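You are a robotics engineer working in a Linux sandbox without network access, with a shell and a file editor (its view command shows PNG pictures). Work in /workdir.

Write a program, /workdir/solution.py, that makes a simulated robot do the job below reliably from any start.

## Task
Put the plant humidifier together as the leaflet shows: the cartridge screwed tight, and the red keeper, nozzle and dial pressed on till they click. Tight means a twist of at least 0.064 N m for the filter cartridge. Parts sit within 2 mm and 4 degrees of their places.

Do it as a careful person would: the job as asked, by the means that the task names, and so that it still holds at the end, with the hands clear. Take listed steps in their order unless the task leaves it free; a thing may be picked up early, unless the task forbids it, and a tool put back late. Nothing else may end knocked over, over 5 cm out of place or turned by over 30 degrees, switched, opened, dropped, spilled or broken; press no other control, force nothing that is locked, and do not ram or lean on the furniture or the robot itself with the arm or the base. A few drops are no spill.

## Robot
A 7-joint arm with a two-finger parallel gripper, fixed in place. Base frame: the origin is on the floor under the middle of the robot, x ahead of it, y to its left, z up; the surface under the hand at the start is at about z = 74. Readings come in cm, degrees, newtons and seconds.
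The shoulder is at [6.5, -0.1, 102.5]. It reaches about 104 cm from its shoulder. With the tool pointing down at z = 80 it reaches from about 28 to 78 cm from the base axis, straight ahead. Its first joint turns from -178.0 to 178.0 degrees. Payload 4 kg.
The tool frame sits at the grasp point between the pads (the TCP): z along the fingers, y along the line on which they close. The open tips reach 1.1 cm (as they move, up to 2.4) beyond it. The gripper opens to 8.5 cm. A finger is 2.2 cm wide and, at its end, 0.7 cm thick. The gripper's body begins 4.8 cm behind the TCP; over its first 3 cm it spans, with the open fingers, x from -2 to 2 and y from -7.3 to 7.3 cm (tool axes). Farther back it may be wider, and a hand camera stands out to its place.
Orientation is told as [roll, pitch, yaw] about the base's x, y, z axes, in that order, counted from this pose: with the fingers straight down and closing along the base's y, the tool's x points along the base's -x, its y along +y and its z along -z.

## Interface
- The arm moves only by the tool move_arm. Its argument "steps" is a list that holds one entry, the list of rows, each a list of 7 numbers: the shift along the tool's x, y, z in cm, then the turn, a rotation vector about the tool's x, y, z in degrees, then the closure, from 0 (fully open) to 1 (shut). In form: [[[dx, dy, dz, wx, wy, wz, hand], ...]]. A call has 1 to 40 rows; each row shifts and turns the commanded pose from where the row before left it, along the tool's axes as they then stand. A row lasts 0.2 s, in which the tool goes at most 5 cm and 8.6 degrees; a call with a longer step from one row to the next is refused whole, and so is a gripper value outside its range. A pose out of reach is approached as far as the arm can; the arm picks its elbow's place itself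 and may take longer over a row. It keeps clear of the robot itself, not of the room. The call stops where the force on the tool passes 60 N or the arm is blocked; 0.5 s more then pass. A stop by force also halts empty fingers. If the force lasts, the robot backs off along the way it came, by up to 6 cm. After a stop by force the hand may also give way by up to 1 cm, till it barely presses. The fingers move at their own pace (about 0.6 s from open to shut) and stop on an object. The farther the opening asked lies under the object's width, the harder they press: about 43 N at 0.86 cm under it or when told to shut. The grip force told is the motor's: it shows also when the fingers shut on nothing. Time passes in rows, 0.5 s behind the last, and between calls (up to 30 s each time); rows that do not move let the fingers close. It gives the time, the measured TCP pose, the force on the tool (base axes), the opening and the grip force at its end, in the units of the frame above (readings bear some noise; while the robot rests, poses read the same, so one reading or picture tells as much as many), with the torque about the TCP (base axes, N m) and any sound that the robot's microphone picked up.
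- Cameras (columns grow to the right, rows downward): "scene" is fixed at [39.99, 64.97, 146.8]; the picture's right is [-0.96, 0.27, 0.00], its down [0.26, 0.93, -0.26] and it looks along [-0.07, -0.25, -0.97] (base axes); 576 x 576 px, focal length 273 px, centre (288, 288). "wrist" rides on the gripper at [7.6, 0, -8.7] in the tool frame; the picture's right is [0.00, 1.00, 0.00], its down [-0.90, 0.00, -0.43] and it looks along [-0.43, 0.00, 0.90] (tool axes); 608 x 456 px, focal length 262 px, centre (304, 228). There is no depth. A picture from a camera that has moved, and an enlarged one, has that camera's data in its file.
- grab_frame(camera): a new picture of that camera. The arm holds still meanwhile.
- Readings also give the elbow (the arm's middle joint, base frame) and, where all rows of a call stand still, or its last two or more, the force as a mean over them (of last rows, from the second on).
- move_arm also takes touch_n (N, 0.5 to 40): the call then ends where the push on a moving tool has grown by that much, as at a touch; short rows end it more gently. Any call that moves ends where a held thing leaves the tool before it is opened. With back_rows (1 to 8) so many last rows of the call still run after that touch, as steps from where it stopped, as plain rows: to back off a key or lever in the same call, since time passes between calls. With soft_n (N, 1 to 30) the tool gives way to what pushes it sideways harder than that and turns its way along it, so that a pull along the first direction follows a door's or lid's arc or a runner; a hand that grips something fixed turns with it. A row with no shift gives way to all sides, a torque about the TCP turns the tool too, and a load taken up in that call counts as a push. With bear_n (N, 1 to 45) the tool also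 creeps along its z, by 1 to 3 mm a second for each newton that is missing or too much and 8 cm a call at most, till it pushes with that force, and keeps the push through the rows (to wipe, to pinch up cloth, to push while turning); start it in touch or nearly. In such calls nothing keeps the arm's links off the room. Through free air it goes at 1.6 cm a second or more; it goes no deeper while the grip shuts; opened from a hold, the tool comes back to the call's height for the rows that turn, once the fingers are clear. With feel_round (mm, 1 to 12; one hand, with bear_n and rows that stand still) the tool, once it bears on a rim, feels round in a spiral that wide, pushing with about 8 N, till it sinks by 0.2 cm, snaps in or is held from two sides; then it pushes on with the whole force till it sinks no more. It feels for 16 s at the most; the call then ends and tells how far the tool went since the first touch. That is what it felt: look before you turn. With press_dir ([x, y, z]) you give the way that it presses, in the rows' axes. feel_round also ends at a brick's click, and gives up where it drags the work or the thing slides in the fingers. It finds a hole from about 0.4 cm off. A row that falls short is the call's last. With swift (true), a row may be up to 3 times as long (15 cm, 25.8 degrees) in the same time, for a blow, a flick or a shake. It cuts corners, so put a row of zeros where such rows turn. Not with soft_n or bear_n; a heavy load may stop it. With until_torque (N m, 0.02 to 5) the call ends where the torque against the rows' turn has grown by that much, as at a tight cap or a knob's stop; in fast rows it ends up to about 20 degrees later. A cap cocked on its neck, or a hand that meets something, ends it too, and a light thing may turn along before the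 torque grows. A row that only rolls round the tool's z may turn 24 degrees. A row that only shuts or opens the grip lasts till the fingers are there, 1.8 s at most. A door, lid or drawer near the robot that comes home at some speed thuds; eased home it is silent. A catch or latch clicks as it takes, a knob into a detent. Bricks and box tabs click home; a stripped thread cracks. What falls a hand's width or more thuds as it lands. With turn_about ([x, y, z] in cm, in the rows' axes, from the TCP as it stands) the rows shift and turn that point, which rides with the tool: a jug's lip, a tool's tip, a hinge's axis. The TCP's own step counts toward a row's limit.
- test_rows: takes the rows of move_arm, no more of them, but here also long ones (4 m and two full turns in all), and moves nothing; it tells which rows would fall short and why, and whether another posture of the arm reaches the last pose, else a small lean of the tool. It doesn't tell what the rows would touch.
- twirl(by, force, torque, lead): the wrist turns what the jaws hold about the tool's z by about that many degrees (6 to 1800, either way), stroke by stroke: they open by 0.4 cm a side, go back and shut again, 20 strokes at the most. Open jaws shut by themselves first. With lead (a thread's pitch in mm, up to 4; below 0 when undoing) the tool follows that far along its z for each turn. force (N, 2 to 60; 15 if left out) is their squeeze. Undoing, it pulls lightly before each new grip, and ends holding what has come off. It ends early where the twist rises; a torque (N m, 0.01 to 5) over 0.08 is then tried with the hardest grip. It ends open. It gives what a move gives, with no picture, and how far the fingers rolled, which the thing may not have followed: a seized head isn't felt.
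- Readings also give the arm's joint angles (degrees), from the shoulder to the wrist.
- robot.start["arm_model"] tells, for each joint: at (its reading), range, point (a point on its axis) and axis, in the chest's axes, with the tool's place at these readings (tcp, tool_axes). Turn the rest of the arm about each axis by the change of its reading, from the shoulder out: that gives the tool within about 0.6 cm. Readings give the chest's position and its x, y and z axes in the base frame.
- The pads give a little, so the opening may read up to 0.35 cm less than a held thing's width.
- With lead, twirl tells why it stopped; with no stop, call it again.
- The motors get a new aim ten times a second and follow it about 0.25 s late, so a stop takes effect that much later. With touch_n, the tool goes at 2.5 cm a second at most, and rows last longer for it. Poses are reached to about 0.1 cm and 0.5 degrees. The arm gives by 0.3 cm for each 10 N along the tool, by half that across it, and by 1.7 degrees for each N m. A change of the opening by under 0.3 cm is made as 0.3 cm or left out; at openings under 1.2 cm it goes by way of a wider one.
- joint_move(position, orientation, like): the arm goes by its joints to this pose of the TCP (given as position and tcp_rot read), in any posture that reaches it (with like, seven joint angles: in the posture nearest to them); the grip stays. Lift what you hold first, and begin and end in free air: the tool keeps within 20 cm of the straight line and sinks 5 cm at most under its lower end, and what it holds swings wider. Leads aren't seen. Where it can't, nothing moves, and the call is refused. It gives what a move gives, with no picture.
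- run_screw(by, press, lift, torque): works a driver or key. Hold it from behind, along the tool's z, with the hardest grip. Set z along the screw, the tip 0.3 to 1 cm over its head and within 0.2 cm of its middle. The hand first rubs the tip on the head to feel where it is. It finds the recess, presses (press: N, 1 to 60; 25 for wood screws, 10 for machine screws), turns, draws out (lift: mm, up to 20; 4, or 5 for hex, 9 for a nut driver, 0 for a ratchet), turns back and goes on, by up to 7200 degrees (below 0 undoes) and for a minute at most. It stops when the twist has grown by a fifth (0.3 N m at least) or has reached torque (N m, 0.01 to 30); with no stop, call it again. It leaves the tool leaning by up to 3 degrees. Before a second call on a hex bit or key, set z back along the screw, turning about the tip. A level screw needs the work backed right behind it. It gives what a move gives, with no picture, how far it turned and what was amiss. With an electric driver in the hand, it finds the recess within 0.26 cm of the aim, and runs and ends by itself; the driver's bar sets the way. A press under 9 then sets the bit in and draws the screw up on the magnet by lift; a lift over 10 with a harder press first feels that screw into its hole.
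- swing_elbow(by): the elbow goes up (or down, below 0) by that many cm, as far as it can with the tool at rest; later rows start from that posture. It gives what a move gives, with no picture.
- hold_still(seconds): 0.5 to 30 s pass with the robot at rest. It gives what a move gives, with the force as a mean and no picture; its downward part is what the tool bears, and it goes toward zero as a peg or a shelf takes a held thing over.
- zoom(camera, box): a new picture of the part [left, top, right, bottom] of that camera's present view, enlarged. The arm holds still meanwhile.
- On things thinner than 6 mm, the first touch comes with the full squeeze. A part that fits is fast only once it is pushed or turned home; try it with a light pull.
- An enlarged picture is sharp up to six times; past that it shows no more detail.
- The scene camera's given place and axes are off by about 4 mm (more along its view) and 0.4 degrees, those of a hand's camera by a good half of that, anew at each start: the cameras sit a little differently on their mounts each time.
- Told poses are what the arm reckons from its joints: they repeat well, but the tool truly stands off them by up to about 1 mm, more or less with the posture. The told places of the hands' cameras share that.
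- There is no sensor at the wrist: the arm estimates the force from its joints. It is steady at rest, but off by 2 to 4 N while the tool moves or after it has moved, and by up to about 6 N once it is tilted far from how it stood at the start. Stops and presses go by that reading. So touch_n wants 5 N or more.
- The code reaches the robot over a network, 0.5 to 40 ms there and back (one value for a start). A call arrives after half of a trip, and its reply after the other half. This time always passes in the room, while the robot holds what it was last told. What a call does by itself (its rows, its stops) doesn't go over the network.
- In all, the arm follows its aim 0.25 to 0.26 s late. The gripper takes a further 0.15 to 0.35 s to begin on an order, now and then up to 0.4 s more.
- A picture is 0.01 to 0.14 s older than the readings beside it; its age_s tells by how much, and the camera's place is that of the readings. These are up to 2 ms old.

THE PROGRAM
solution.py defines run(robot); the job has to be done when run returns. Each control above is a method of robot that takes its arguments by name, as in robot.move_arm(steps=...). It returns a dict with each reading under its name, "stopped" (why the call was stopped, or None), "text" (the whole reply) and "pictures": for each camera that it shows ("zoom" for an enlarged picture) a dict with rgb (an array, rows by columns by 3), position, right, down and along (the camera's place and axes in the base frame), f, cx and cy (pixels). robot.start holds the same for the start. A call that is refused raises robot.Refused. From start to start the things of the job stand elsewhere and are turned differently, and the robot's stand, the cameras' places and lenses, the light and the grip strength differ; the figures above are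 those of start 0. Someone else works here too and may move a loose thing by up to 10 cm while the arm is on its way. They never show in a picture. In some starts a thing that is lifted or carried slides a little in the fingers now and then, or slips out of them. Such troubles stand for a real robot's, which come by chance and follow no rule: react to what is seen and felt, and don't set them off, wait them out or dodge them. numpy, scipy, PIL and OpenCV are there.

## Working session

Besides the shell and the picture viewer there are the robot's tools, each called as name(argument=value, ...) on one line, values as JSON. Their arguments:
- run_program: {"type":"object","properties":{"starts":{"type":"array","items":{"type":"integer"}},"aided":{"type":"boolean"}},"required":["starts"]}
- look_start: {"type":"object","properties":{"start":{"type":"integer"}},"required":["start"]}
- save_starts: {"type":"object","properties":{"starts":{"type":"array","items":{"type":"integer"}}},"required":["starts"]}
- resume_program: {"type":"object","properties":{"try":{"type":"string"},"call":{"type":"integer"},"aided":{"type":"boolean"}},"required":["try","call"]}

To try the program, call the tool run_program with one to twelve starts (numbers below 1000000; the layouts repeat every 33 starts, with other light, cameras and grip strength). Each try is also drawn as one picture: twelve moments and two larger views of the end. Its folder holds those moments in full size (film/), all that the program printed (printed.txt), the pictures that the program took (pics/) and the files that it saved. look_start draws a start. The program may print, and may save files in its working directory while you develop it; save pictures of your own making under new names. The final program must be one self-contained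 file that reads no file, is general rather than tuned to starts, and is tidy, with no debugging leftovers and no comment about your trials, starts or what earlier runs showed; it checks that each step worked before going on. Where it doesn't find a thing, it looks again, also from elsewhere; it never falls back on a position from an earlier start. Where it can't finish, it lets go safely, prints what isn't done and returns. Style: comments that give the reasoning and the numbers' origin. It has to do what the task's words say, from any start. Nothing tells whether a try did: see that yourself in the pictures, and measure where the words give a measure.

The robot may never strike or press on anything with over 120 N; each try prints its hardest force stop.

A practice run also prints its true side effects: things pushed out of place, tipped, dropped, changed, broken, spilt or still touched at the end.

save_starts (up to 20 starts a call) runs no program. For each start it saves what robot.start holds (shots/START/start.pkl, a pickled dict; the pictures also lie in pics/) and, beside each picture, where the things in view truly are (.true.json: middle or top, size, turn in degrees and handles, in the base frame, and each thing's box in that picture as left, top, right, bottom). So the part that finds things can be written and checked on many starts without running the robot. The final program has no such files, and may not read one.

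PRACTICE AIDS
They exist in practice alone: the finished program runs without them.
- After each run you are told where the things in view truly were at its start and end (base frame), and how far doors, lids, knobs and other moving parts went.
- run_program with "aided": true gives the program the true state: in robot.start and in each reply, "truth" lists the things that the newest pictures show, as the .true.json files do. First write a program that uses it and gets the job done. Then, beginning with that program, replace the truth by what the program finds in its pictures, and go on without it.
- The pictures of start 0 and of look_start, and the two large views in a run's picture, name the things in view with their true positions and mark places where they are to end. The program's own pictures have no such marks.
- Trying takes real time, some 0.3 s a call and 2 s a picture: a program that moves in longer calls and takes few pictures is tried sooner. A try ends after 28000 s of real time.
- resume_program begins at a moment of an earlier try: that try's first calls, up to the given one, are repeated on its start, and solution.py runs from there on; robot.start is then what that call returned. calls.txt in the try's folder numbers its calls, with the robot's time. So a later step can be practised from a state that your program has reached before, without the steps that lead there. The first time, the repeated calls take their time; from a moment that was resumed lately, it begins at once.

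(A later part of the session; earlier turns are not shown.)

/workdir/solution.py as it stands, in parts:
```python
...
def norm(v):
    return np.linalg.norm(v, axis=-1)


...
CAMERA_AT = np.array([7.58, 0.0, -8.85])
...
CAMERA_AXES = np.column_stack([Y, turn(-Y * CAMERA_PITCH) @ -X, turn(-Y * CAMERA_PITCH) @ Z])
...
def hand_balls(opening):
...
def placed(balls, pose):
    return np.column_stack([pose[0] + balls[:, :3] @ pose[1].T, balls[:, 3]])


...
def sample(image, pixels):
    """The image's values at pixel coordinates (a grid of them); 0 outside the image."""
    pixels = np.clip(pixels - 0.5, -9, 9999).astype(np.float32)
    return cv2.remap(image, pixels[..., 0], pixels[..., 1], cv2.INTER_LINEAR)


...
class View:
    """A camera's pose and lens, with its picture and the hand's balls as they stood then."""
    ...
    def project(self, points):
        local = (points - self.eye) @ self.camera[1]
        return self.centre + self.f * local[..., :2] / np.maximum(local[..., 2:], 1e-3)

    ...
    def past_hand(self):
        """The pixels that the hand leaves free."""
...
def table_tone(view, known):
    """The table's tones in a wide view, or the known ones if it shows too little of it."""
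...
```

run_program(starts=[24,25,26,27,28,29,30,31,32])

```text
start 24: the program ran to its end; ended at 1389 s after 798 calls; force stops 0; side effects: none; picture: runs/034_start24/film.png
truly, at the start (base frame, cm): humidifier base middle [36.2, 53.4, 77.0], turned -36.0 degrees; float ring middle [25.2, 57.9, 74.7], turned 154.0 degrees; humidifier tank middle [31.5, 71.9, 79.0], turned 75.0 degrees; mist pipe middle [59.8, 42.2, 81.5], turned 104.0 degrees; tank lid middle [44.5, 27.9, 75.4], turned 78.0 degrees; float keeper middle [30.7, 41.0, 74.7], turned -113.0 degrees; filter cartridge middle [14.3, 65.6, 75.3], turned 48.0 degrees; mist nozzle middle [22.8, 45.0, 75.3], turned 61.0 degrees; mist dial middle [34.1, 33.2, 74.9], turned 66.0 degrees
truly, at the end (base frame, cm): humidifier base middle [36.2, 53.4, 77.0], turned -36.0 degrees; humidifier tank middle [37.7, 55.4, 83.4], turned 64.0 degrees; mist pipe middle [37.6, 55.3, 84.9], turned 116.0 degrees; tank lid middle [37.7, 55.3, 89.1], turned 87.0 degrees; mist nozzle middle [37.6, 55.3, 92.8], turned 50.0 degrees; mist dial middle [32.5, 48.2, 77.8], turned -146.0 degrees; heat sink middle [2.9, 69.1, 75.5], turned 135.0 degrees
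At the pipe: the pipe slipped out of the fingers.
At the pipe: the pipe is not where it seemed to be.
At the pipe: the pipe is not where it seemed to be.
At the pipe: the pipe is not where it seemed to be.
At the pipe: the pipe slipped out of the fingers.
At the pipe: the pipe slipped out of the fingers.
The humidifier is put together.

start 25: the program ran to its end; ended at 923 s after 564 calls; force stops 0; side effects: none; picture: runs/034_start25/film.png
truly, at the start (base frame, cm): humidifier base middle [45.2, 40.7, 77.0], turned -49.0 degrees; float ring middle [31.9, 42.5, 74.7], turned 130.0 degrees; humidifier tank middle [33.9, 54.5, 79.0], turned 56.0 degrees; mist pipe middle [66.5, 34.3, 81.5], turned 139.0 degrees; tank lid middle [56.1, 30.9, 75.4], turned 135.0 degrees; float keeper middle [32.2, 35.9, 74.7], turned -56.0 degrees; filter cartridge middle [21.3, 40.9, 75.3], turned 40.0 degrees; mist nozzle middle [45.9, 26.0, 75.3], turned 31.0 degrees; mist dial middle [49.5, 15.3, 74.9], turned -17.0 degrees; heat sink middle [10.0, 62.0, 75.5], turned 135.0 degrees; thumb knob middle [22.4, 66.0, 75.3], turned 135.0 degrees; heat sink middle [15.5, 67.5, 75.5], turned 135.0 degrees
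truly, at the end (base frame, cm): humidifier base middle [45.4, 40.9, 77.0], turned -50.0 degrees; humidifier tank middle [47.3, 42.5, 83.4], turned 39.0 degrees; mist pipe middle [47.2, 42.4, 84.9], turned 152.0 degrees; tank lid middle [47.3, 42.5, 89.1], turned -180.0 degrees; mist nozzle middle [47.2, 42.4, 92.8], turned 43.0 degrees; mist dial middle [40.5, 36.8, 77.8], turned 133.0 degrees; heat sink middle [10.0, 62.0, 75.5], turned 135.0 degrees; thumb knob middle [22.4, 66.0, 75.3], turned 135.0 degrees; heat sink middle [15.5, 67.5, 75.5], turned 135.0 degrees
At the float ring: the tank has been moved.
The humidifier is put together.

start 26: the program ran to its end; ended at 1953 s after 895 calls; force stops 0; side effects: hu nozzle on the floor; picture: runs/034_start26/film.png
truly, at the start (base frame, cm): humidifier base middle [49.2, 44.1, 77.0], turned 143.0 degrees; float ring middle [34.2, 44.1, 74.7], turned -143.0 degrees; humidifier tank middle [36.7, 60.8, 79.0], turned -19.0 degrees; mist pipe middle [67.1, 32.0, 81.5], turned 124.0 degrees; tank lid middle [51.3, 22.8, 75.4], turned -102.0 degrees; float keeper middle [21.9, 53.3, 74.7], turned 143.0 degrees; filter cartridge middle [20.0, 45.4, 75.3], turned -73.0 degrees; mist nozzle middle [24.7, 38.4, 75.3], turned 145.0 degrees; mist dial middle [62.5, 42.7, 74.9], turned -35.0 degrees; white name label middle [71.4, 11.3, 78.7], turned -45.0 degrees; purple name label middle [75.7, 15.6, 78.7], turned -45.0 degrees; label holder middle [73.5, 13.4, 75.5], turned -45.0 degrees; purple corm cup middle [76.2, 3.7, 77.6], turned -125.0 degrees
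truly, at the end (base frame, cm): humidifier base middle [43.9, 38.4, 77.0], turned -86.0 degrees; humidifier tank middle [46.3, 38.6, 83.4], turned -37.0 degrees; mist pipe middle [46.3, 38.6, 84.9], turned 139.0 degrees; tank lid middle [46.4, 38.7, 89.1], turned -85.0 degrees; mist dial middle [62.5, 42.7, 74.9], turned -35.0 degrees; heat sink middle [10.0, 62.0, 75.5], turned 135.0 degrees; light module middle [1.7, 61.4, 74.9], turned 135.0 degrees; heat sink middle [15.5, 67.5, 75.5], turned 135.0 degrees; thumb knob middle [22.4, 66.0, 75.3], turned 135.0 degrees
At the nozzle: the nozzle slipped out of the fingers.
At the nozzle: the nozzle has been moved.
At the nozzle: the hand cannot get at the nozzle.
At the nozzle: the nozzle is not where it seemed to be.
At the nozzle: the nozzle has been moved.
At the nozzle: the hand cannot get at the nozzle.
At the nozzle: the hand cannot get at the nozzle.
At the nozzle: the nozzle is not where it seemed to be.
At the nozzle: the hand cannot get at the nozzle.
At the nozzle: the nozzle is not where it seemed to be.
At the nozzle: the nozzle is not where it seemed to be.
At the nozzle: the hand cannot get at the nozzle.
Not done: nozzle, dial.

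start 27: the program ran to its end; ended at 862 s after 518 calls; force stops 0; side effects: none; picture: runs/034_start27/film.png
truly, at the start (base frame, cm): humidifier base middle [51.5, 34.2, 77.0], turned -44.0 degrees; float ring middle [25.6, 44.0, 74.7], turned -24.0 degrees; humidifier tank middle [42.1, 47.0, 79.0], turned 140.0 degrees; mist pipe middle [79.8, 31.7, 81.5], turned 152.0 degrees; tank lid middle [64.5, 27.6, 75.4], turned 142.0 degrees; float keeper middle [54.8, 22.7, 74.7], turned 56.0 degrees; filter cartridge middle [33.3, 36.2, 75.3], turned -169.0 degrees; mist nozzle middle [45.5, 16.7, 75.3], turned 12.0 degrees; mist dial middle [59.6, 46.0, 74.9], turned -55.0 degrees; white name label middle [78.5, 4.2, 78.7], turned -45.0 degrees; purple name label middle [82.7, 8.5, 78.7], turned -45.0 degrees; label holder middle [80.6, 6.4, 75.5], turned -45.0 degrees; purple corm cup middle [83.3, -3.4, 77.6], turned -125.0 degrees; white corm cup middle [89.7, 3.0, 77.6], turned 175.0 degrees
truly, at the end (base frame, cm): humidifier base middle [51.8, 35.1, 77.0], turned -55.0 degrees; humidifier tank middle [53.8, 36.5, 83.4], turned 125.0 degrees; mist pipe middle [53.8, 36.5, 84.9], turned 136.0 degrees; tank lid middle [53.8, 36.5, 89.1], turned 170.0 degrees; mist nozzle middle [53.8, 36.5, 92.8], turned -3.0 degrees; mist dial middle [46.6, 31.4, 77.8], turned -43.0 degrees; heat sink middle [17.0, 54.9, 75.5], turned 135.0 degrees; thumb knob middle [29.5, 58.9, 75.3], turned 135.0 degrees; heat sink middle [22.6, 60.5, 75.5], turned 135.0 degrees; light module middle [8.8, 54.3, 74.9], turned 135.0 degrees; thumb knob middle [34.8, 64.2, 75.3], turned 135.0 degrees; lamp shade middle [27.9, 66.0, 76.2], turned 135.0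 degrees
The humidifier is put together.

start 28: the program ran to its end; ended at 1271 s after 741 calls; force stops 0; side effects: none; picture: runs/034_start28/film.png
truly, at the start (base frame, cm): humidifier base middle [46.7, 36.1, 77.0], turned 161.0 degrees; float ring middle [53.2, 25.6, 74.7], turned -114.0 degrees; humidifier tank middle [35.5, 47.9, 79.0], turned 134.0 degrees; mist pipe middle [78.6, 43.4, 81.5], turned 159.0 degrees; tank lid middle [65.9, 28.1, 75.4], turned -133.0 degrees; float keeper middle [22.5, 50.7, 74.7], turned 143.0 degrees; filter cartridge middle [61.7, 48.2, 75.3], turned 126.0 degrees; mist nozzle middle [63.9, 39.9, 75.3], turned -21.0 degrees; mist dial middle [52.2, 15.4, 74.9], turned -54.0 degrees; white name label middle [78.5, 11.3, 78.7], turned -45.0 degrees
truly, at the end (base frame, cm): humidifier base middle [46.6, 35.9, 77.0], turned 151.0 degrees; humidifier tank middle [45.5, 33.7, 83.4], turned 116.0 degrees; mist pipe middle [45.5, 33.7, 84.9], turned -107.0 degrees; tank lid middle [45.5, 33.7, 89.1], turned -118.0 degrees; mist nozzle middle [45.5, 33.7, 92.8], turned -16.0 degrees; mist dial middle [49.8, 41.5, 77.8], turned -1.0 degrees; heat sink middle [17.0, 62.0, 75.5], turned 135.0 degrees; light module middle [8.8, 61.4, 74.9], turned 135.0 degrees; heat sink middle [22.6, 67.5, 75.5], turned 135.0 degrees; thumb knob middle [29.5, 66.0, 75.3], turned 135.0 degrees
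At the pipe: the pipe slipped out of the fingers.
At the pipe: the arm was stopped on its way.
At the dial: the dial has been moved.
The humidifier is put together.

start 29: the program ran to its end; ended at 913 s after 562 calls; force stops 0; side effects: none; picture: runs/034_start29/film.png
truly, at the start (base frame, cm): humidifier base middle [48.5, 46.4, 77.0], turned -50.0 degrees; float ring middle [38.8, 32.4, 74.7], turned 156.0 degrees; humidifier tank middle [40.6, 61.8, 79.0], turned -29.0 degrees; mist pipe middle [63.8, 42.7, 81.5], turned 147.0 degrees; tank lid middle [60.5, 32.2, 75.4], turned 46.0 degrees; filter cartridge middle [30.7, 49.3, 75.3], turned 73.0 degrees; mist nozzle middle [48.1, 23.2, 75.3], turned -61.0 degrees; mist dial middle [36.5, 41.1, 74.9], turned -129.0 degrees; white name label middle [75.0, 14.8, 78.7], turned -45.0 degrees; purple name label middle [79.2, 19.1, 78.7], turned -45.0 degrees; label holder middle [77.1, 17.0, 75.5], turned -45.0 degrees; purple corm cup middle [79.8, 7.2, 77.6], turned -125.0 degrees; white corm cup middle [86.1, 13.6, 77.6], turned 175.0 degrees; white corm cup middle [85.6, 1.4, 77.6], turned 135.0 degrees
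truly, at the end (base frame, cm): humidifier base middle [48.5, 46.2, 77.0], turned -51.0 degrees; humidifier tank middle [50.3, 47.7, 83.4], turned -43.0 degrees; mist pipe middle [50.3, 47.7, 84.9], turned 159.0 degrees; tank lid middle [50.3, 47.7, 89.1], turned 61.0 degrees; mist nozzle middle [50.3, 47.7, 92.8], turned -43.0 degrees; mist dial middle [43.5, 42.2, 77.8], turned -116.0 degrees; heat sink middle [13.5, 65.5, 75.5], turned 135.0 degrees; thumb knob middle [26.0, 69.5, 75.3], turned 135.0 degrees
The humidifier is put together.

start 30: the program ran to its end; ended at 1551 s after 710 calls; force stops 0; side effects: none; picture: runs/034_start30/film.png
truly, at the start (base frame, cm): humidifier base middle [37.4, 47.8, 77.0], turned -52.0 degrees; float ring middle [22.3, 55.9, 74.7], turned 1.0 degrees; humidifier tank middle [30.7, 67.5, 79.0], turned 177.0 degrees; mist pipe middle [55.8, 47.3, 81.5], turned 153.0 degrees; tank lid middle [51.6, 35.4, 75.4], turned 140.0 degrees; float keeper middle [23.5, 48.1, 74.7], turned 118.0 degrees; filter cartridge middle [16.7, 60.7, 75.3], turned 169.0 degrees; mist nozzle middle [41.8, 27.6, 75.3], turned -104.0 degrees; mist dial middle [46.1, 60.9, 74.9], turned 33.0 degrees; light module middle [-5.4, 68.4, 74.9], turned 135.0 degrees; heat sink middle [2.9, 69.1, 75.5], turned 135.0 degrees; heat sink middle [8.4, 74.6, 75.5], turned 135.0 degrees; thumb knob middle [15.3, 73.0, 75.3], turned 135.0 degrees; pot saucer middle [-13.1, 80.3, 75.7], turned -45.0 degrees; lamp shade middle [13.7, 80.2, 76.2], turned 135.0 degrees
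truly, at the end (base frame, cm): humidifier base middle [37.4, 47.8, 77.0], turned -52.0 degrees; float ring middle [22.3, 55.9, 74.7], turned 1.0 degrees; humidifier tank middle [30.7, 67.5, 79.0], turned 177.0 degrees; mist pipe middle [55.8, 47.3, 81.5], turned 153.0 degrees; tank lid middle [51.6, 35.4, 75.4], turned 140.0 degrees; float keeper middle [23.5, 48.1, 74.7], turned 118.0 degrees; filter cartridge middle [16.7, 60.7, 75.3], turned 169.0 degrees; mist nozzle middle [41.8, 27.6, 75.3], turned -104.0 degrees; mist dial middle [46.1, 60.9, 74.9], turned 33.0 degrees; white name label middle [64.3, 18.4, 78.7], turned -45.0 degrees; purple corm cup middle [69.2, 10.7, 77.6], turned -125.0 degrees; purple name label middle [68.6, 22.6, 78.7], turned -45.0 degrees; label holder middle [66.5, 20.5, 75.5], turned -45.0 degrees; white corm cup middle [75.0, 4.9, 77.6], turned 135.0 degrees; white corm cup middle [75.5, 17.1, 77.6], turned 175.0 degrees
At the float ring: the base is nowhere to be seen.
At the float ring: the base is nowhere to be seen.
At the float ring: the base is nowhere to be seen.
At the float ring: the base is nowhere to be seen.
At the float ring: the base is nowhere to be seen.
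At the float ring: the base is nowhere to be seen.
At the float ring: the base is nowhere to be seen.
At the float ring: the base is nowhere to be seen.
At the float ring: the base is nowhere to be seen.
At the float ring: the base is nowhere to be seen.
At the float ring: the base is nowhere to be seen.
At the float ring: the base is nowhere to be seen.
Not done: float ring, keeper, cartridge, tank, pipe, lid, nozzle, dial.

start 31: the program ran to its end; ended at 959 s after 589 calls; force stops 0; side effects: none; picture: runs/034_start31/film.png
truly, at the start (base frame, cm): humidifier base middle [54.4, 37.8, 77.0], turned 114.0 degrees; float ring middle [52.4, 8.5, 74.7], turned 67.0 degrees; humidifier tank middle [43.2, 56.2, 79.0], turned 111.0 degrees; mist pipe middle [72.4, 35.4, 81.5], turned 107.0 degrees; tank lid middle [61.8, 20.2, 75.4], turned -157.0 degrees; float keeper middle [38.8, 21.8, 74.7], turned 166.0 degrees; filter cartridge middle [22.2, 44.0, 75.3], turned 139.0 degrees; mist nozzle middle [42.4, 28.1, 75.3], turned -1.0 degrees; mist dial middle [32.1, 36.4, 74.9], turned 40.0 degrees; heat sink middle [17.0, 54.9, 75.5], turned 135.0 degrees; heat sink middle [22.6, 60.5, 75.5], turned 135.0 degrees; thumb knob middle [29.5, 58.9, 75.3], turned 135.0 degrees; light module middle [8.8, 54.3, 74.9], turned 135.0 degrees; lamp shade middle [27.9, 66.0, 76.2], turned 135.0 degrees; thumb knob middle [34.8, 64.2, 75.3], turned 135.0 degrees; lamp shade middle [33.2, 71.4, 76.2], turned 135.0 degrees
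truly, at the end (base frame, cm): humidifier base middle [49.4, 36.5, 77.0], turned -98.0 degrees; humidifier tank middle [51.8, 36.1, 83.4], turned 94.0 degrees; mist pipe middle [51.8, 36.2, 84.9], turned 119.0 degrees; tank lid middle [51.9, 36.2, 89.1], turned -138.0 degrees; mist nozzle middle [51.8, 36.2, 92.8], turned 48.0 degrees; mist dial middle [43.1, 37.5, 77.8], turned 121.0 degrees; heat sink middle [17.0, 54.9, 75.5], turned 135.0 degrees; thumb knob middle [29.5, 58.9, 75.3], turned 135.0 degrees; heat sink middle [22.6, 60.5, 75.5], turned 135.0 degrees; light module middle [8.8, 54.3, 74.9], turned 135.0 degrees; thumb knob middle [34.8, 64.2, 75.3], turned 135.0 degrees; lamp shade middle [27.9, 66.0, 76.2], turned 135.0 degrees
The humidifier is put together.

start 32: the program ran to its end; ended at 895 s after 547 calls; force stops 0; side effects: none; picture: runs/034_start32/film.png
truly, at the start (base frame, cm): humidifier base middle [46.4, 41.8, 77.0], turned -42.0 degrees; float ring middle [32.9, 31.1, 74.7], turned -126.0 degrees; humidifier tank middle [36.1, 56.8, 79.0], turned -46.0 degrees; mist pipe middle [65.5, 34.8, 81.5], turned 139.0 degrees; tank lid middle [55.6, 32.0, 75.4], turned 135.0 degrees; filter cartridge middle [25.2, 59.8, 75.3], turned -85.0 degrees; mist nozzle middle [47.3, 15.7, 75.3], turned 24.0 degrees; mist dial middle [46.5, 24.1, 74.9], turned 18.0 degrees; heat sink middle [10.0, 62.0, 75.5], turned 135.0 degrees; thumb knob middle [22.4, 66.0, 75.3], turned 135.0 degrees; heat sink middle [15.5, 67.5, 75.5], turned 135.0 degrees; light module middle [1.7, 61.4, 74.9], turned 135.0 degrees; lamp shade middle [20.8, 73.1, 76.2], turned 135.0 degrees; thumb knob middle [27.7, 71.3, 75.3], turned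 135.0 degrees; lamp shade middle [26.2, 78.5, 76.2], turned 135.0 degrees
truly, at the end (base frame, cm): humidifier base middle [46.9, 42.2, 77.0], turned -46.0 degrees; humidifier tank middle [48.6, 43.8, 83.4], turned -58.0 degrees; mist pipe middle [48.6, 43.8, 84.9], turned 159.0 degrees; tank lid middle [48.5, 43.7, 89.1], turned 118.0 degrees; mist nozzle middle [48.6, 43.8, 92.8], turned 49.0 degrees; mist dial middle [42.3, 37.7, 77.8], turned 168.0 degrees; heat sink middle [10.0, 62.0, 75.5], turned 135.0 degrees; thumb knob middle [22.4, 66.0, 75.3], turned 135.0 degrees; heat sink middle [15.5, 67.5, 75.5], turned 135.0 degrees
At the cartridge: the cartridge slipped out of the fingers.
The humidifier is put together.
```

```bash
cd /workdir && ls runs/034_start30/pics | grep png | head -24 | tr '\n' ' '; python3 - <<'E'
from PIL import Image
import glob
fs=sorted(glob.glob('runs/034_start30/pics/*_wrist.png'))[:6]
print(fs)
im=Image.new('RGB',(608*3,456*2))
for i,a in enumerate(fs):
    im.paste(Image.open(a).resize((608,456)),(608*(i%3),456*(i//3)))
im.resize((1500,750)).save('v/a.png')
E
```

```text
000_scene.png 000_wrist.png 004_wrist.png 012_wrist.png 016_wrist.png 020_wrist.png 029_wrist.png 038_wrist.png 045_wrist.png 054_wrist.png 055_zoom.png 056_zoom.png 057_zoom.png 059_zoom.png 063_wrist.png 067_wrist.png 068_zoom.png 072_wrist.png 081_wrist.png 085_wrist.png 086_zoom.png 087_zoom.png 088_zoom.png 092_wrist.png ['runs/034_start30/pics/000_wrist.png', 'runs/034_start30/pics/004_wrist.png', 'runs/034_start30/pics/012_wrist.png', 'runs/034_start30/pics/016_wrist.png', 'runs/034_start30/pics/020_wrist.png', 'runs/034_start30/pics/029_wrist.png']
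```

View /workdir/v/a.png

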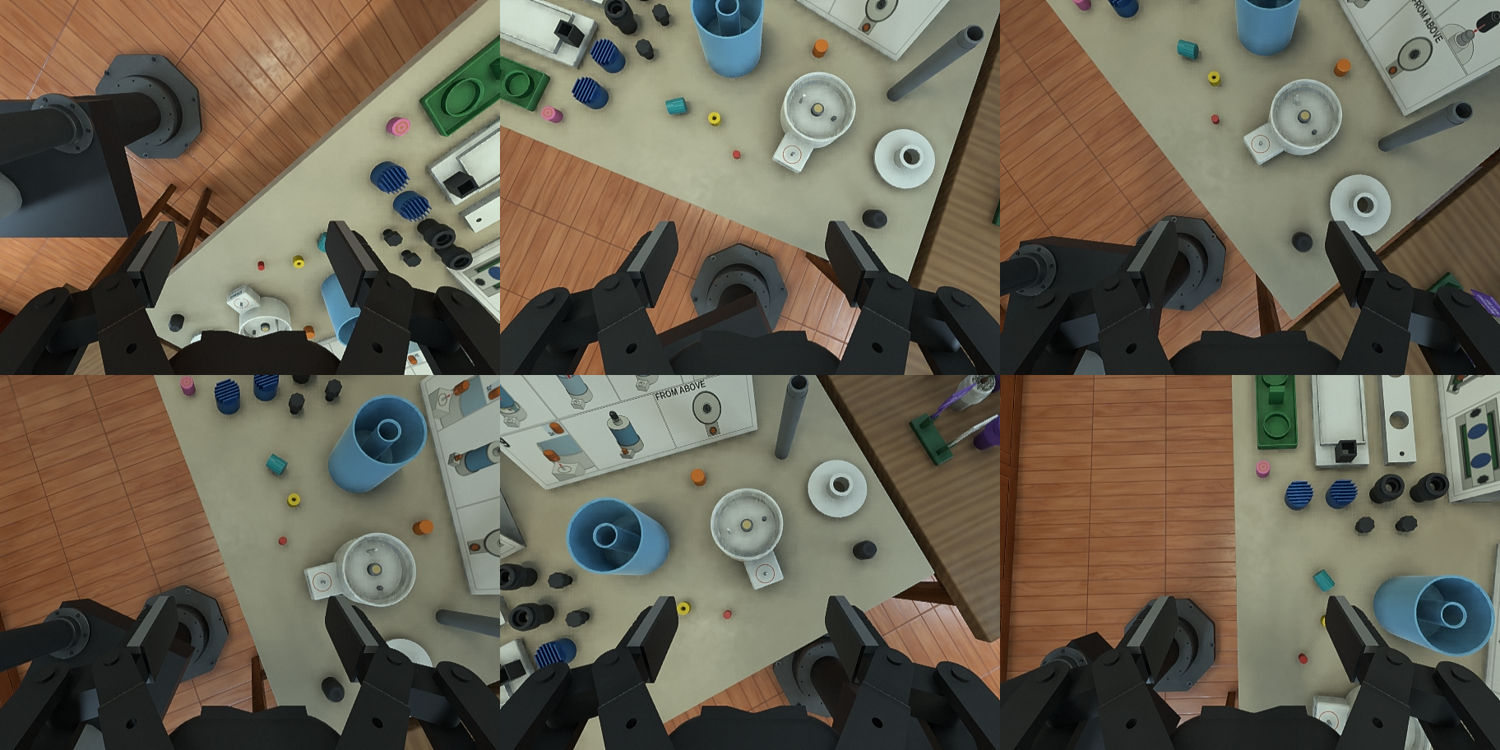

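```bash
cd /workdir && cat > dev/t_tone.py <<'E'
import glob, json, sys, time, os
from PIL import Image
exec(open('/workdir/solution.py').read())
np.set_printoptions(suppress=True, precision=2, linewidth=200)
def load(f, width=8.5):
    d=json.load(open(f[:-3]+'json')); d['rgb']=np.array(Image.open(f).convert('RGB'))
    cam=np.array(d['position']),np.column_stack([d['right'],d['down'],d['along']])
    axes=cam[1]@CAMERA_AXES.T; pose=cam[0]-axes@CAMERA_AT,axes
    return View(d,cam,placed(hand_balls(width),pose))
def first_views():
    seen={}
    for d in sorted(glob.glob('/workdir/runs/0[123]*'))[::-1]:
        s=int(d.split('start')[1])
        if s in seen: continue
        fs=[f for f in sorted(glob.glob(d+'/pics/*_wrist.png'))[1:4] if abs(json.load(open(f[:-3]+'json'))['position'][2]-114)<1.5]
        if fs: seen[s]=fs
    return dict(sorted(seen.items()))
if __name__=='__main__':
    for s,fs in first_views().items():
        v=load(fs[0]); t=table_tone(v,None)
        sc=json.load(open(os.path.dirname(fs[0])+'/000_scene.json')); eye,al=np.array(sc['position']),np.array(sc['along']); aim=eye+al*(74-eye[2])/al[2]
        pts=aim+np.array([[x,y,0] for x in range(-15,16) for y in range(-15,16)])
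        px=v.project(pts[None]); ok=sample(v.past_hand.astype(np.float32),px)[0]>.99; tn=sample(v.tones,px)[0][ok]; med=np.median(tn,axis=0)
        print(s,'tone',t,'aim',aim[:2],'med',med,'tint %.2f warmth %.2f'%(med[0]+.6*med[1],med[0]-med[1]),'share %.2f'%np.mean(norm((tn-med)/[.05,.05,.5])<1))
E
python3 dev/t_tone.py
```

```text
0 tone [ 0.08 -0.12  5.1 ] aim [34.78 46.3 ] med [ 0.08 -0.11  5.12] tint 0.01 warmth 0.19 share 0.64
1 tone [ 0.04 -0.09  4.91] aim [51.68 20.97] med [ 0.03 -0.07  4.89] tint -0.02 warmth 0.10 share 0.60
2 tone [ 0.11 -0.17  4.97] aim [42.28 33.62] med [ 0.1  -0.15  4.98] tint 0.01 warmth 0.24 share 0.73
3 tone [ 0.07 -0.13  4.93] aim [20.17 33.59] med [ 0.05 -0.09  4.89] tint 0.00 warmth 0.14 share 0.40
4 tone [ 0.06 -0.1   4.99] aim [41.74 61.62] med [ 0.06 -0.1   4.98] tint -0.00 warmth 0.16 share 0.67
5 tone [ 0.1  -0.14  5.11] aim [44.26 19.24] med [ 0.1  -0.13  4.97] tint 0.02 warmth 0.23 share 0.45
6 tone [ 0.1  -0.14  5.11] aim [51.41 33.27] med [ 0.09 -0.12  5.08] tint 0.02 warmth 0.21 share 0.60
7 tone [ 0.06 -0.1   5.03] aim [33.32 27.33] med [ 0.05 -0.09  4.98] tint -0.01 warmth 0.14 share 0.53
8 tone [ 0.08 -0.12  4.8 ] aim [45.21 27.65] med [ 0.07 -0.11  4.82] tint 0.00 warmth 0.18 share 0.68
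9 tone [ 0.03 -0.12  5.05] aim [56.63 52.6 ] med [ 0.02 -0.11  5.07] tint -0.05 warmth 0.13 share 0.57
10 tone [ 0.06 -0.09  4.87] aim [43.94 37.19] med [ 0.05 -0.08  4.91] tint 0.00 warmth 0.13 share 0.65
11 tone [ 0.1  -0.13  4.88] aim [41.82 39.12] med [ 0.09 -0.12  4.88] tint 0.02 warmth 0.21 share 0.74
12 tone [ 0.05 -0.12  5.08] aim [50.36 31.97] med [ 0.05 -0.1   5.06] tint -0.01 warmth 0.15 share 0.62
13 tone [ 0.1  -0.14  5.22] aim [56.93 10.07] med [ 0.26 -0.22  5.04] tint 0.12 warmth 0.48 share 0.07
14 tone [ 0.09 -0.1   4.97] aim [32.35 41.03] med [ 0.07 -0.07  4.93] tint 0.03 warmth 0.15 share 0.62
15 tone [ 0.11 -0.16  4.95] aim [64.58 19.64] med [ 0.11 -0.16  4.97] tint 0.01 warmth 0.26 share 0.76
16 tone [ 0.05 -0.08  5.04] aim [38.5  32.81] med [ 0.05 -0.07  5.03] tint 0.00 warmth 0.12 share 0.50
17 tone [ 0.04 -0.11  5.  ] aim [38.47 25.97] med [ 0.04 -0.1   4.94] tint -0.02 warmth 0.14 share 0.50
18 tone [ 0.06 -0.07  5.01] aim [23.08 26.85] med [ 0.07 -0.06  4.84] tint 0.03 warmth 0.13 share 0.37
19 tone [ 0.09 -0.16  5.07] aim [24.19 34.41] med [ 0.34 -0.24  4.82] tint 0.19 warmth 0.57 share 0.10
20 tone [ 0.05 -0.1   5.08] aim [34.95 27.69] med [ 0.04 -0.09  5.06] tint -0.01 warmth 0.13 share 0.50
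21 tone [ 0.1  -0.1   5.13] aim [19.04 26.92] med [ 0.4  -0.23  4.83] tint 0.27 warmth 0.63 share 0.23
22 tone [ 0.1  -0.15  5.07] aim [56.16 52.3 ] med [ 0.1  -0.15  5.07] tint 0.01 warmth 0.24 share 0.59
23 tone [ 0.07 -0.12  5.19] aim [66.1  30.05] med [ 0.07 -0.11  5.07] tint 0.00 warmth 0.18 share 0.50
24 tone [ 0.08 -0.14  5.09] aim [34.23 35.97] med [ 0.07 -0.12  5.07] tint -0.01 warmth 0.19 share 0.63
25 tone [ 0.09 -0.15  4.97] aim [30.69 28.99] med [ 0.08 -0.13  4.88] tint 0.00 warmth 0.21 share 0.53
26 tone [ 0.08 -0.1   4.96] aim [53.24 28.03] med [ 0.07 -0.08  4.92] tint 0.02 warmth 0.16 share 0.67
27 tone [ 0.04 -0.09  5.05] aim [61.59 17.71] med [ 0.03 -0.07  5.03] tint -0.01 warmth 0.10 share 0.62
28 tone [ 0.07 -0.12  5.04] aim [57.05 31.67] med [ 0.05 -0.1   5.01] tint -0.01 warmth 0.15 share 0.63
29 tone [ 0.04 -0.1   5.02] aim [33.01 29.31] med [ 0.04 -0.09  4.89] tint -0.01 warmth 0.14 share 0.46
30 tone None aim [23.03 40.47] med [-0.02 -0.16  5.08] tint -0.11 warmth 0.14 share 0.63
31 tone [ 0.09 -0.1   4.98] aim [31.32 44.18] med [ 0.09 -0.09  5.  ] tint 0.03 warmth 0.18 share 0.80
32 tone [ 0.02 -0.1   4.94] aim [50.61 27.75] med [ 0.01 -0.08  4.93] tint -0.03 warmth 0.09 share 0.65
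34 tone [ 0.12 -0.18  5.05] aim [36.66 48.17] med [ 0.12 -0.18  5.06] tint 0.01 warmth 0.29 share 0.70
37 tone [ 0.09 -0.12  5.05] aim [69.08 26.33] med [ 0.08 -0.11  4.99] tint 0.02 warmth 0.19 share 0.59
38 tone [ 0.13 -0.18  5.03] aim [30.48 26.85] med [ 0.13 -0.17  4.8 ] tint 0.02 warmth 0.30 share 0.36
40 tone [ 0.07 -0.07  5.02] aim [60.29 32.17] med [ 0.06 -0.07  4.96] tint 0.02 warmth 0.13 share 0.59
42 tone [ 0.11 -0.13  5.15] aim [45.75 27.95] med [ 0.11 -0.11  5.12] tint 0.04 warmth 0.22 share 0.62
45 tone [ 0.09 -0.11  5.03] aim [10.72 43.73] med [ 0.08 -0.1   5.01] tint 0.02 warmth 0.17 share 0.59
48 tone [ 0.12 -0.15  5.05] aim [75.18  6.41] med [ 0.11 -0.13  5.06] tint 0.04 warmth 0.24 share 0.47
53 tone [ 0.07 -0.13  4.97] aim [-13.75 295.05] med [nan nan nan] tint nan warmth nan share nan
55 tone [ 0.1  -0.11  5.1 ] aim [50.33 37.36] med [ 0.08 -0.09  5.15] tint 0.03 warmth 0.17 share 0.69
numpy/_core/fromnumeric.py:3860: RuntimeWarning: Mean of empty slice.
  return _methods._mean(a, axis=axis, dtype=dtype,
numpy/_core/_methods.py:136: RuntimeWarning: invalid value encountered in divide
  ret = um.true_divide(
numpy/_core/_methods.py:144: RuntimeWarning: invalid value encountered in scalar divide
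  ret = ret.dtype.type(ret / rcount)
```

```bash
cd /workdir && ls && ls dev dev/src 2>/dev/null | head -120 && wc -l dev/src/*.py src/*.py 2>/dev/null
```

```text
__pycache__
dev
pics
runs
shots
solution.py
src
start0
t1.py
v
dev:
build.sh
cal0.pkl
devtools.py
dims.pkl
e1.py
e10.py
e11.py
e12.py
e2.py
e3.py
e4.py
e5.py
e6.py
e7.py
e8.py
e9.py
final_v1.py
final_v2.py
g1.py
g2.py
g3.py
geo.py
lg.sh
lib0.py
lint.py
m1.py
m2.py
m3.py
m4.py
m5.py
m6.py
m7.py
m8.py
mont.py
off.py
show.py
show2.py
src_v1
src_v2
sub.py
t_at.py
t_box.py
t_col.py
t_det.py
t_dims.py
t_fit.py
t_fit2.py
t_fuzz.py
t_fuzz2.py
t_fuzz3.py
t_grip.py
t_grip2.py
t_hand.py
t_ik.py
t_meas.py
t_mount.py
t_ms.py
t_plan.py
t_s.py
t_slide.py
t_tone.py
tr.py
     9 src/00_header.py
   238 src/10_geometry.py
   201 src/20_parts.py
   220 src/30_vision.py
   168 src/40_finding.py
   138 src/50_arm.py
   449 src/60_bench.py
   335 src/70_scout.py
   334 src/80_fitter.py
  2092 total
```

```bash
cd /workdir; cat src/00_header.py src/10_geometry.py
```

```text
"""Puts the plant humidifier together in the leaflet's order.

The parts are found by their colours in the wrist camera's pictures and then measured by
fitting their known outlines to enlarged pictures. The job goes in rounds: look over the
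bench, plan the next move for the first part that is not done, make it, and check it. So
a part that was moved, or that slid or slipped out of the fingers, is simply met again
in the next round.
"""

import re
from collections import Counter, namedtuple
from contextlib import contextmanager, suppress
from functools import cached_property, lru_cache
from itertools import product

import cv2
import numpy as np
from scipy import ndimage
from scipy.spatial.transform import Rotation

# --------------------------------------------------------------------------
# Poses and the arm's reach. Lengths are in cm, angles in degrees. A pose is
# (point, matrix whose columns are the axes), in the base frame.
# --------------------------------------------------------------------------

X, Y, Z = np.eye(3)
ROT_ZERO = np.diag([-1.0, 1.0, -1.0])    # the tool's axes where tcp_rot reads 0
SHOULDER = np.array([6.0, 0.0, 102.5])   # this and the lengths: from arm_model
UPPER_ARM, FOREARM, WRIST_TO_TCP = 42.1, 31.4, 31.0
STRETCH = 72.0                           # 1.5 short of straight, where the arm is singular


class Trouble(Exception):
    """Something did not work; the text says what."""


def norm(v):
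    return np.linalg.norm(v, axis=-1)


def unit(v):
    return v / np.maximum(norm(v), 1e-9)[..., None]


def wrap(angle):
    return (angle + 180.0) % 360.0 - 180.0


def azimuth(v):
    return np.degrees(np.arctan2(v[1], v[0]))


def level(angle):
    """The horizontal unit vector with that azimuth."""
    return np.array([np.cos(np.radians(angle)), np.sin(np.radians(angle)), 0.0])


def turn(vector):
    """The rotation matrix of a rotation vector in degrees."""
    return cv2.Rodrigues(np.radians(np.asarray(vector, float)))[0]


def turn_between(start, end):
    """The rotation vector that takes start to end, in start's own axes."""
    return Rotation.from_matrix(start.T @ end).as_rotvec(degrees=True)


def compose(outer, inner):
    return outer[0] + outer[1] @ inner[0], outer[1] @ inner[1]


def relative(outer, pose):
    """The pose in the frame of outer."""
    return (pose[0] - outer[0]) @ outer[1], outer[1].T @ pose[1]


def raised(pose, height):
    return pose[0] + height * Z, pose[1]


def angle_between(a, b):
    return np.degrees(np.arccos(np.clip(unit(a) @ unit(b), -1.0, 1.0)))


def axes_along(axis):
    """Some right-handed axes whose z is the given one."""
    x = unit(np.cross(Y if abs(axis[1]) < 0.9 else X, axis))
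    return np.column_stack([x, np.cross(axis, x), axis])


def upright_or_flat(axes):
    """The axes, turned so that their z is exactly vertical or level."""
    z = axes[:, 2]
    rest = np.sign(z[2]) * Z if abs(z[2]) > 0.7 else unit(z * [1, 1, 0])
    return turn(unit(np.cross(z, rest)) * angle_between(z, rest)) @ axes


def hand_axes(heading, tilt):
    """Tool axes with a level closing line and the camera's side towards heading.

    With a positive tilt the fingers point that way too and the camera rises.
    """
    return turn(Z * heading) @ np.diag([1.0, -1.0, -1.0]) @ turn(Y * tilt)


def heading_and_tilt(axes):
    heading = azimuth(axes[:, 1]) + 90.0
    return heading, np.degrees(np.arctan2(axes[:, 2] @ level(heading), -axes[2, 2]))


def outward(point):
    """The azimuth of a point as seen from the shoulder."""
    return azimuth(point - SHOULDER)


def reach(points):
    """The level distance of points from the shoulder."""
    return norm((points - SHOULDER)[..., :2])


def posture(point, axes, slack=0.0):
    """Joint angles for a pose with the elbow on top, or None if it is out of reach.

    The wrist is kept bent one way: through straight it would flip, and wind its joints up.
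    Goals keep a margin to all limits, and the ways to them may use a share of it as slack.
    """
    to_wrist = point - WRIST_TO_TCP * axes[:, 2] - SHOULDER
    span = norm(to_wrist)
    # Nearer than 27 the elbow meets its 145 degree limit; over the base, joint 1 spins.
    if not 28.0 - slack < span < STRETCH + 0.5 * slack or norm(to_wrist[:2]) < 17.0 - 2 * slack:
        return None
    bend = 180.0 - np.degrees(np.arccos(
        (UPPER_ARM ** 2 + FOREARM ** 2 - span ** 2) / (2 * UPPER_ARM * FOREARM)))
    lean = angle_between(to_wrist, Z) - np.degrees(np.arccos(
        (UPPER_ARM ** 2 + span ** 2 - FOREARM ** 2) / (2 * UPPER_ARM * span)))
    swing = azimuth(to_wrist)
    wrist = (turn(Z * swing) @ turn(Y * (lean + bend))).T @ axes
    roll, pitch = azimuth(wrist[:, 2]), angle_between(wrist[:, 2], Z)
    spin = wrap(azimuth(((turn(Z * roll) @ turn(Y * pitch)).T @ wrist)[:, 0]) + 180.0)
    # The limits are 175, 117 and 175.
    if max(abs(roll) - 125.0, 20.0 - pitch, pitch - 108.0, abs(spin) - 150.0) > 7.0 * slack:
        return None
    return np.array([swing, lean, 0.0, bend, -roll, pitch, -spin])


def pose_of(joints):
    """The pose that has that posture."""
    swing, lean, _, bend, roll, pitch, spin = joints
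    upper = turn(Z * swing) @ turn(Y * lean)
    fore = upper @ turn(Y * bend)
    axes = fore @ turn(-Z * roll) @ turn(Y * pitch) @ turn(Z * (180.0 - spin))
    return SHOULDER + (UPPER_ARM * upper + FOREARM * fore + WRIST_TO_TCP * axes)[:, 2], axes


def strain(joints):
    """A cost from 0 to about 1 for postures near a limit or a singularity."""
    _, _, _, bend, roll, pitch, spin = np.abs(joints)
    return (max(0.0, abs(bend - 85.0) - 40.0) / 50.0 + max(0.0, abs(pitch - 65.0) - 30.0) / 50.0
            + max(0.0, roll - 45.0) / 150.0 + (spin / 200.0) ** 2)


def poses_along(start, end, step, step_angle):
    """Poses on the straight way after start up to end, no more than the given steps apart."""
    shift, twist = end[0] - start[0], turn_between(start[1], end[1])
    count = max(1, int(np.ceil(max(norm(shift) / step, norm(twist) / step_angle))))
    return [(start[0] + share * shift, start[1] @ turn(share * twist))
            for share in np.linspace(0.0, 1.0, count + 1)[1:]]


def swing_along(start, end, step, step_angle):
    """The same on the way on which all joints turn evenly, and so stay within their limits."""
    joints = posture(*start, 1.0), posture(*end, 1.0)
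    probe = [pose_of(between) for between in np.linspace(*joints, 5)]
    count = max(len(poses_along(a, b, step / 4, step_angle / 4)) for a, b in zip(probe, probe[1:]))
    return [pose_of(between) for between in np.linspace(*joints, count + 1)[1:]]


def within_reach(pose):
    """The pose, shifted towards or from the shoulder as far as the arm needs, or None."""
    away = level(outward(pose[0]))
    for shift in sorted(np.arange(-30.0, 20.0, 0.5), key=abs):
        if posture(pose[0] + shift * away, pose[1], 1.0) is not None:
            return pose[0] + shift * away, pose[1]
    return None


# --------------------------------------------------------------------------
# The hand's shape, as balls (x, y, z, radius) in the tool frame. The figures
# are from the robot's description and from pictures of the hand.
# --------------------------------------------------------------------------

WIDEST = 8.5
CAMERA_AT = np.array([7.58, 0.0, -8.85])
CAMERA_PITCH = 25.5                      # so with this tilt the camera looks straight down
CAMERA_AXES = np.column_stack([Y, turn(-Y * CAMERA_PITCH) @ -X, turn(-Y * CAMERA_PITCH) @ Z])


def tip_reach(opening):
    """How far the tips stand beyond the TCP: they swing on links 5.7 long."""
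    return 1.1 + 0.95 * (np.sqrt(5.68 ** 2 - (opening / 2 - 0.54) ** 2) - 4.3)


@lru_cache(maxsize=None)
def hand_balls(opening):
    inner, tip = opening / 2, tip_reach(opening)
    knuckle = (5.6 + 0.08 * opening, -6.5 - 0.29 * opening)
    bars = []    # (x, from (y, z), to (y, z), radius, number of balls)
    for x in (-0.77, -0.26, 0.26, 0.77):
        bars.append((x, (inner + 0.33, tip - 0.33), (inner + 0.33, tip - 3.6), 0.35, 6))
    for x in (-1, 1):
        bars += [(0.4 * x, (inner + 0.9, tip - 1.1), (inner + 0.9, tip - 4.0), 0.45, 4),
                 (1.35 * x, (inner + 0.7, tip - 4.6), (1.3, -8.0), 0.65, 5),
                 (0.8 * x, (inner + 2.5, tip - 5.1), knuckle, 0.8, 6)]
    bars += [(0.0, (inner + 1.3, tip - 4.7), (inner + 2.0, tip - 5.0), 0.75, 2)]
    bars += [(0.0, (0.8, -6.4), (2.8, -8.3), 1.75, 3),         # palm
             (-4.4, (1.1, -9.0), (1.1, -11.4), 1.3, 3),        # box opposite the camera
             (6.3, (1.2, -15.6), (3.2, -15.6), 2.1, 2)]        # housing behind the camera
    half = np.array([[x, y, z, radius] for x, a, b, radius, count in bars
                     for y, z in np.linspace(a, b, count)])
    middle = [[8.1, 0, -9.9, 2.2], [5.0, 0, -12.0, 1.0], [0, 0, -13.0, 4.0]]    # camera, coupling
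    middle += [[0, 0, z, 4.8] for z in (-17.0, -21.0, -26.0, -31.0)]            # wrist
    return np.vstack([half, half * [1, -1, 1, 1], middle])


def placed(balls, pose):
    return np.column_stack([pose[0] + balls[:, :3] @ pose[1].T, balls[:, 3]])


# --------------------------------------------------------------------------
# Obstacles: each gives the distance from points to it, below 0 inside.
# --------------------------------------------------------------------------

def block(middle, half_sizes):
    def distance(points):
        excess = np.abs(points - middle) - half_sizes
        return norm(np.maximum(excess, 0.0)) + np.minimum(excess.max(axis=-1), 0.0)
    return distance


def distance_to(region):
    """The same for the cells of a grid, counted in cells."""
    return ndimage.distance_transform_edt(~region) - ndimage.distance_transform_edt(region)


def clearance(balls, obstacles):
    return min((float(np.min(distance(balls[:, :3]) - balls[:, 3])) for distance in obstacles),
               default=np.inf)
```

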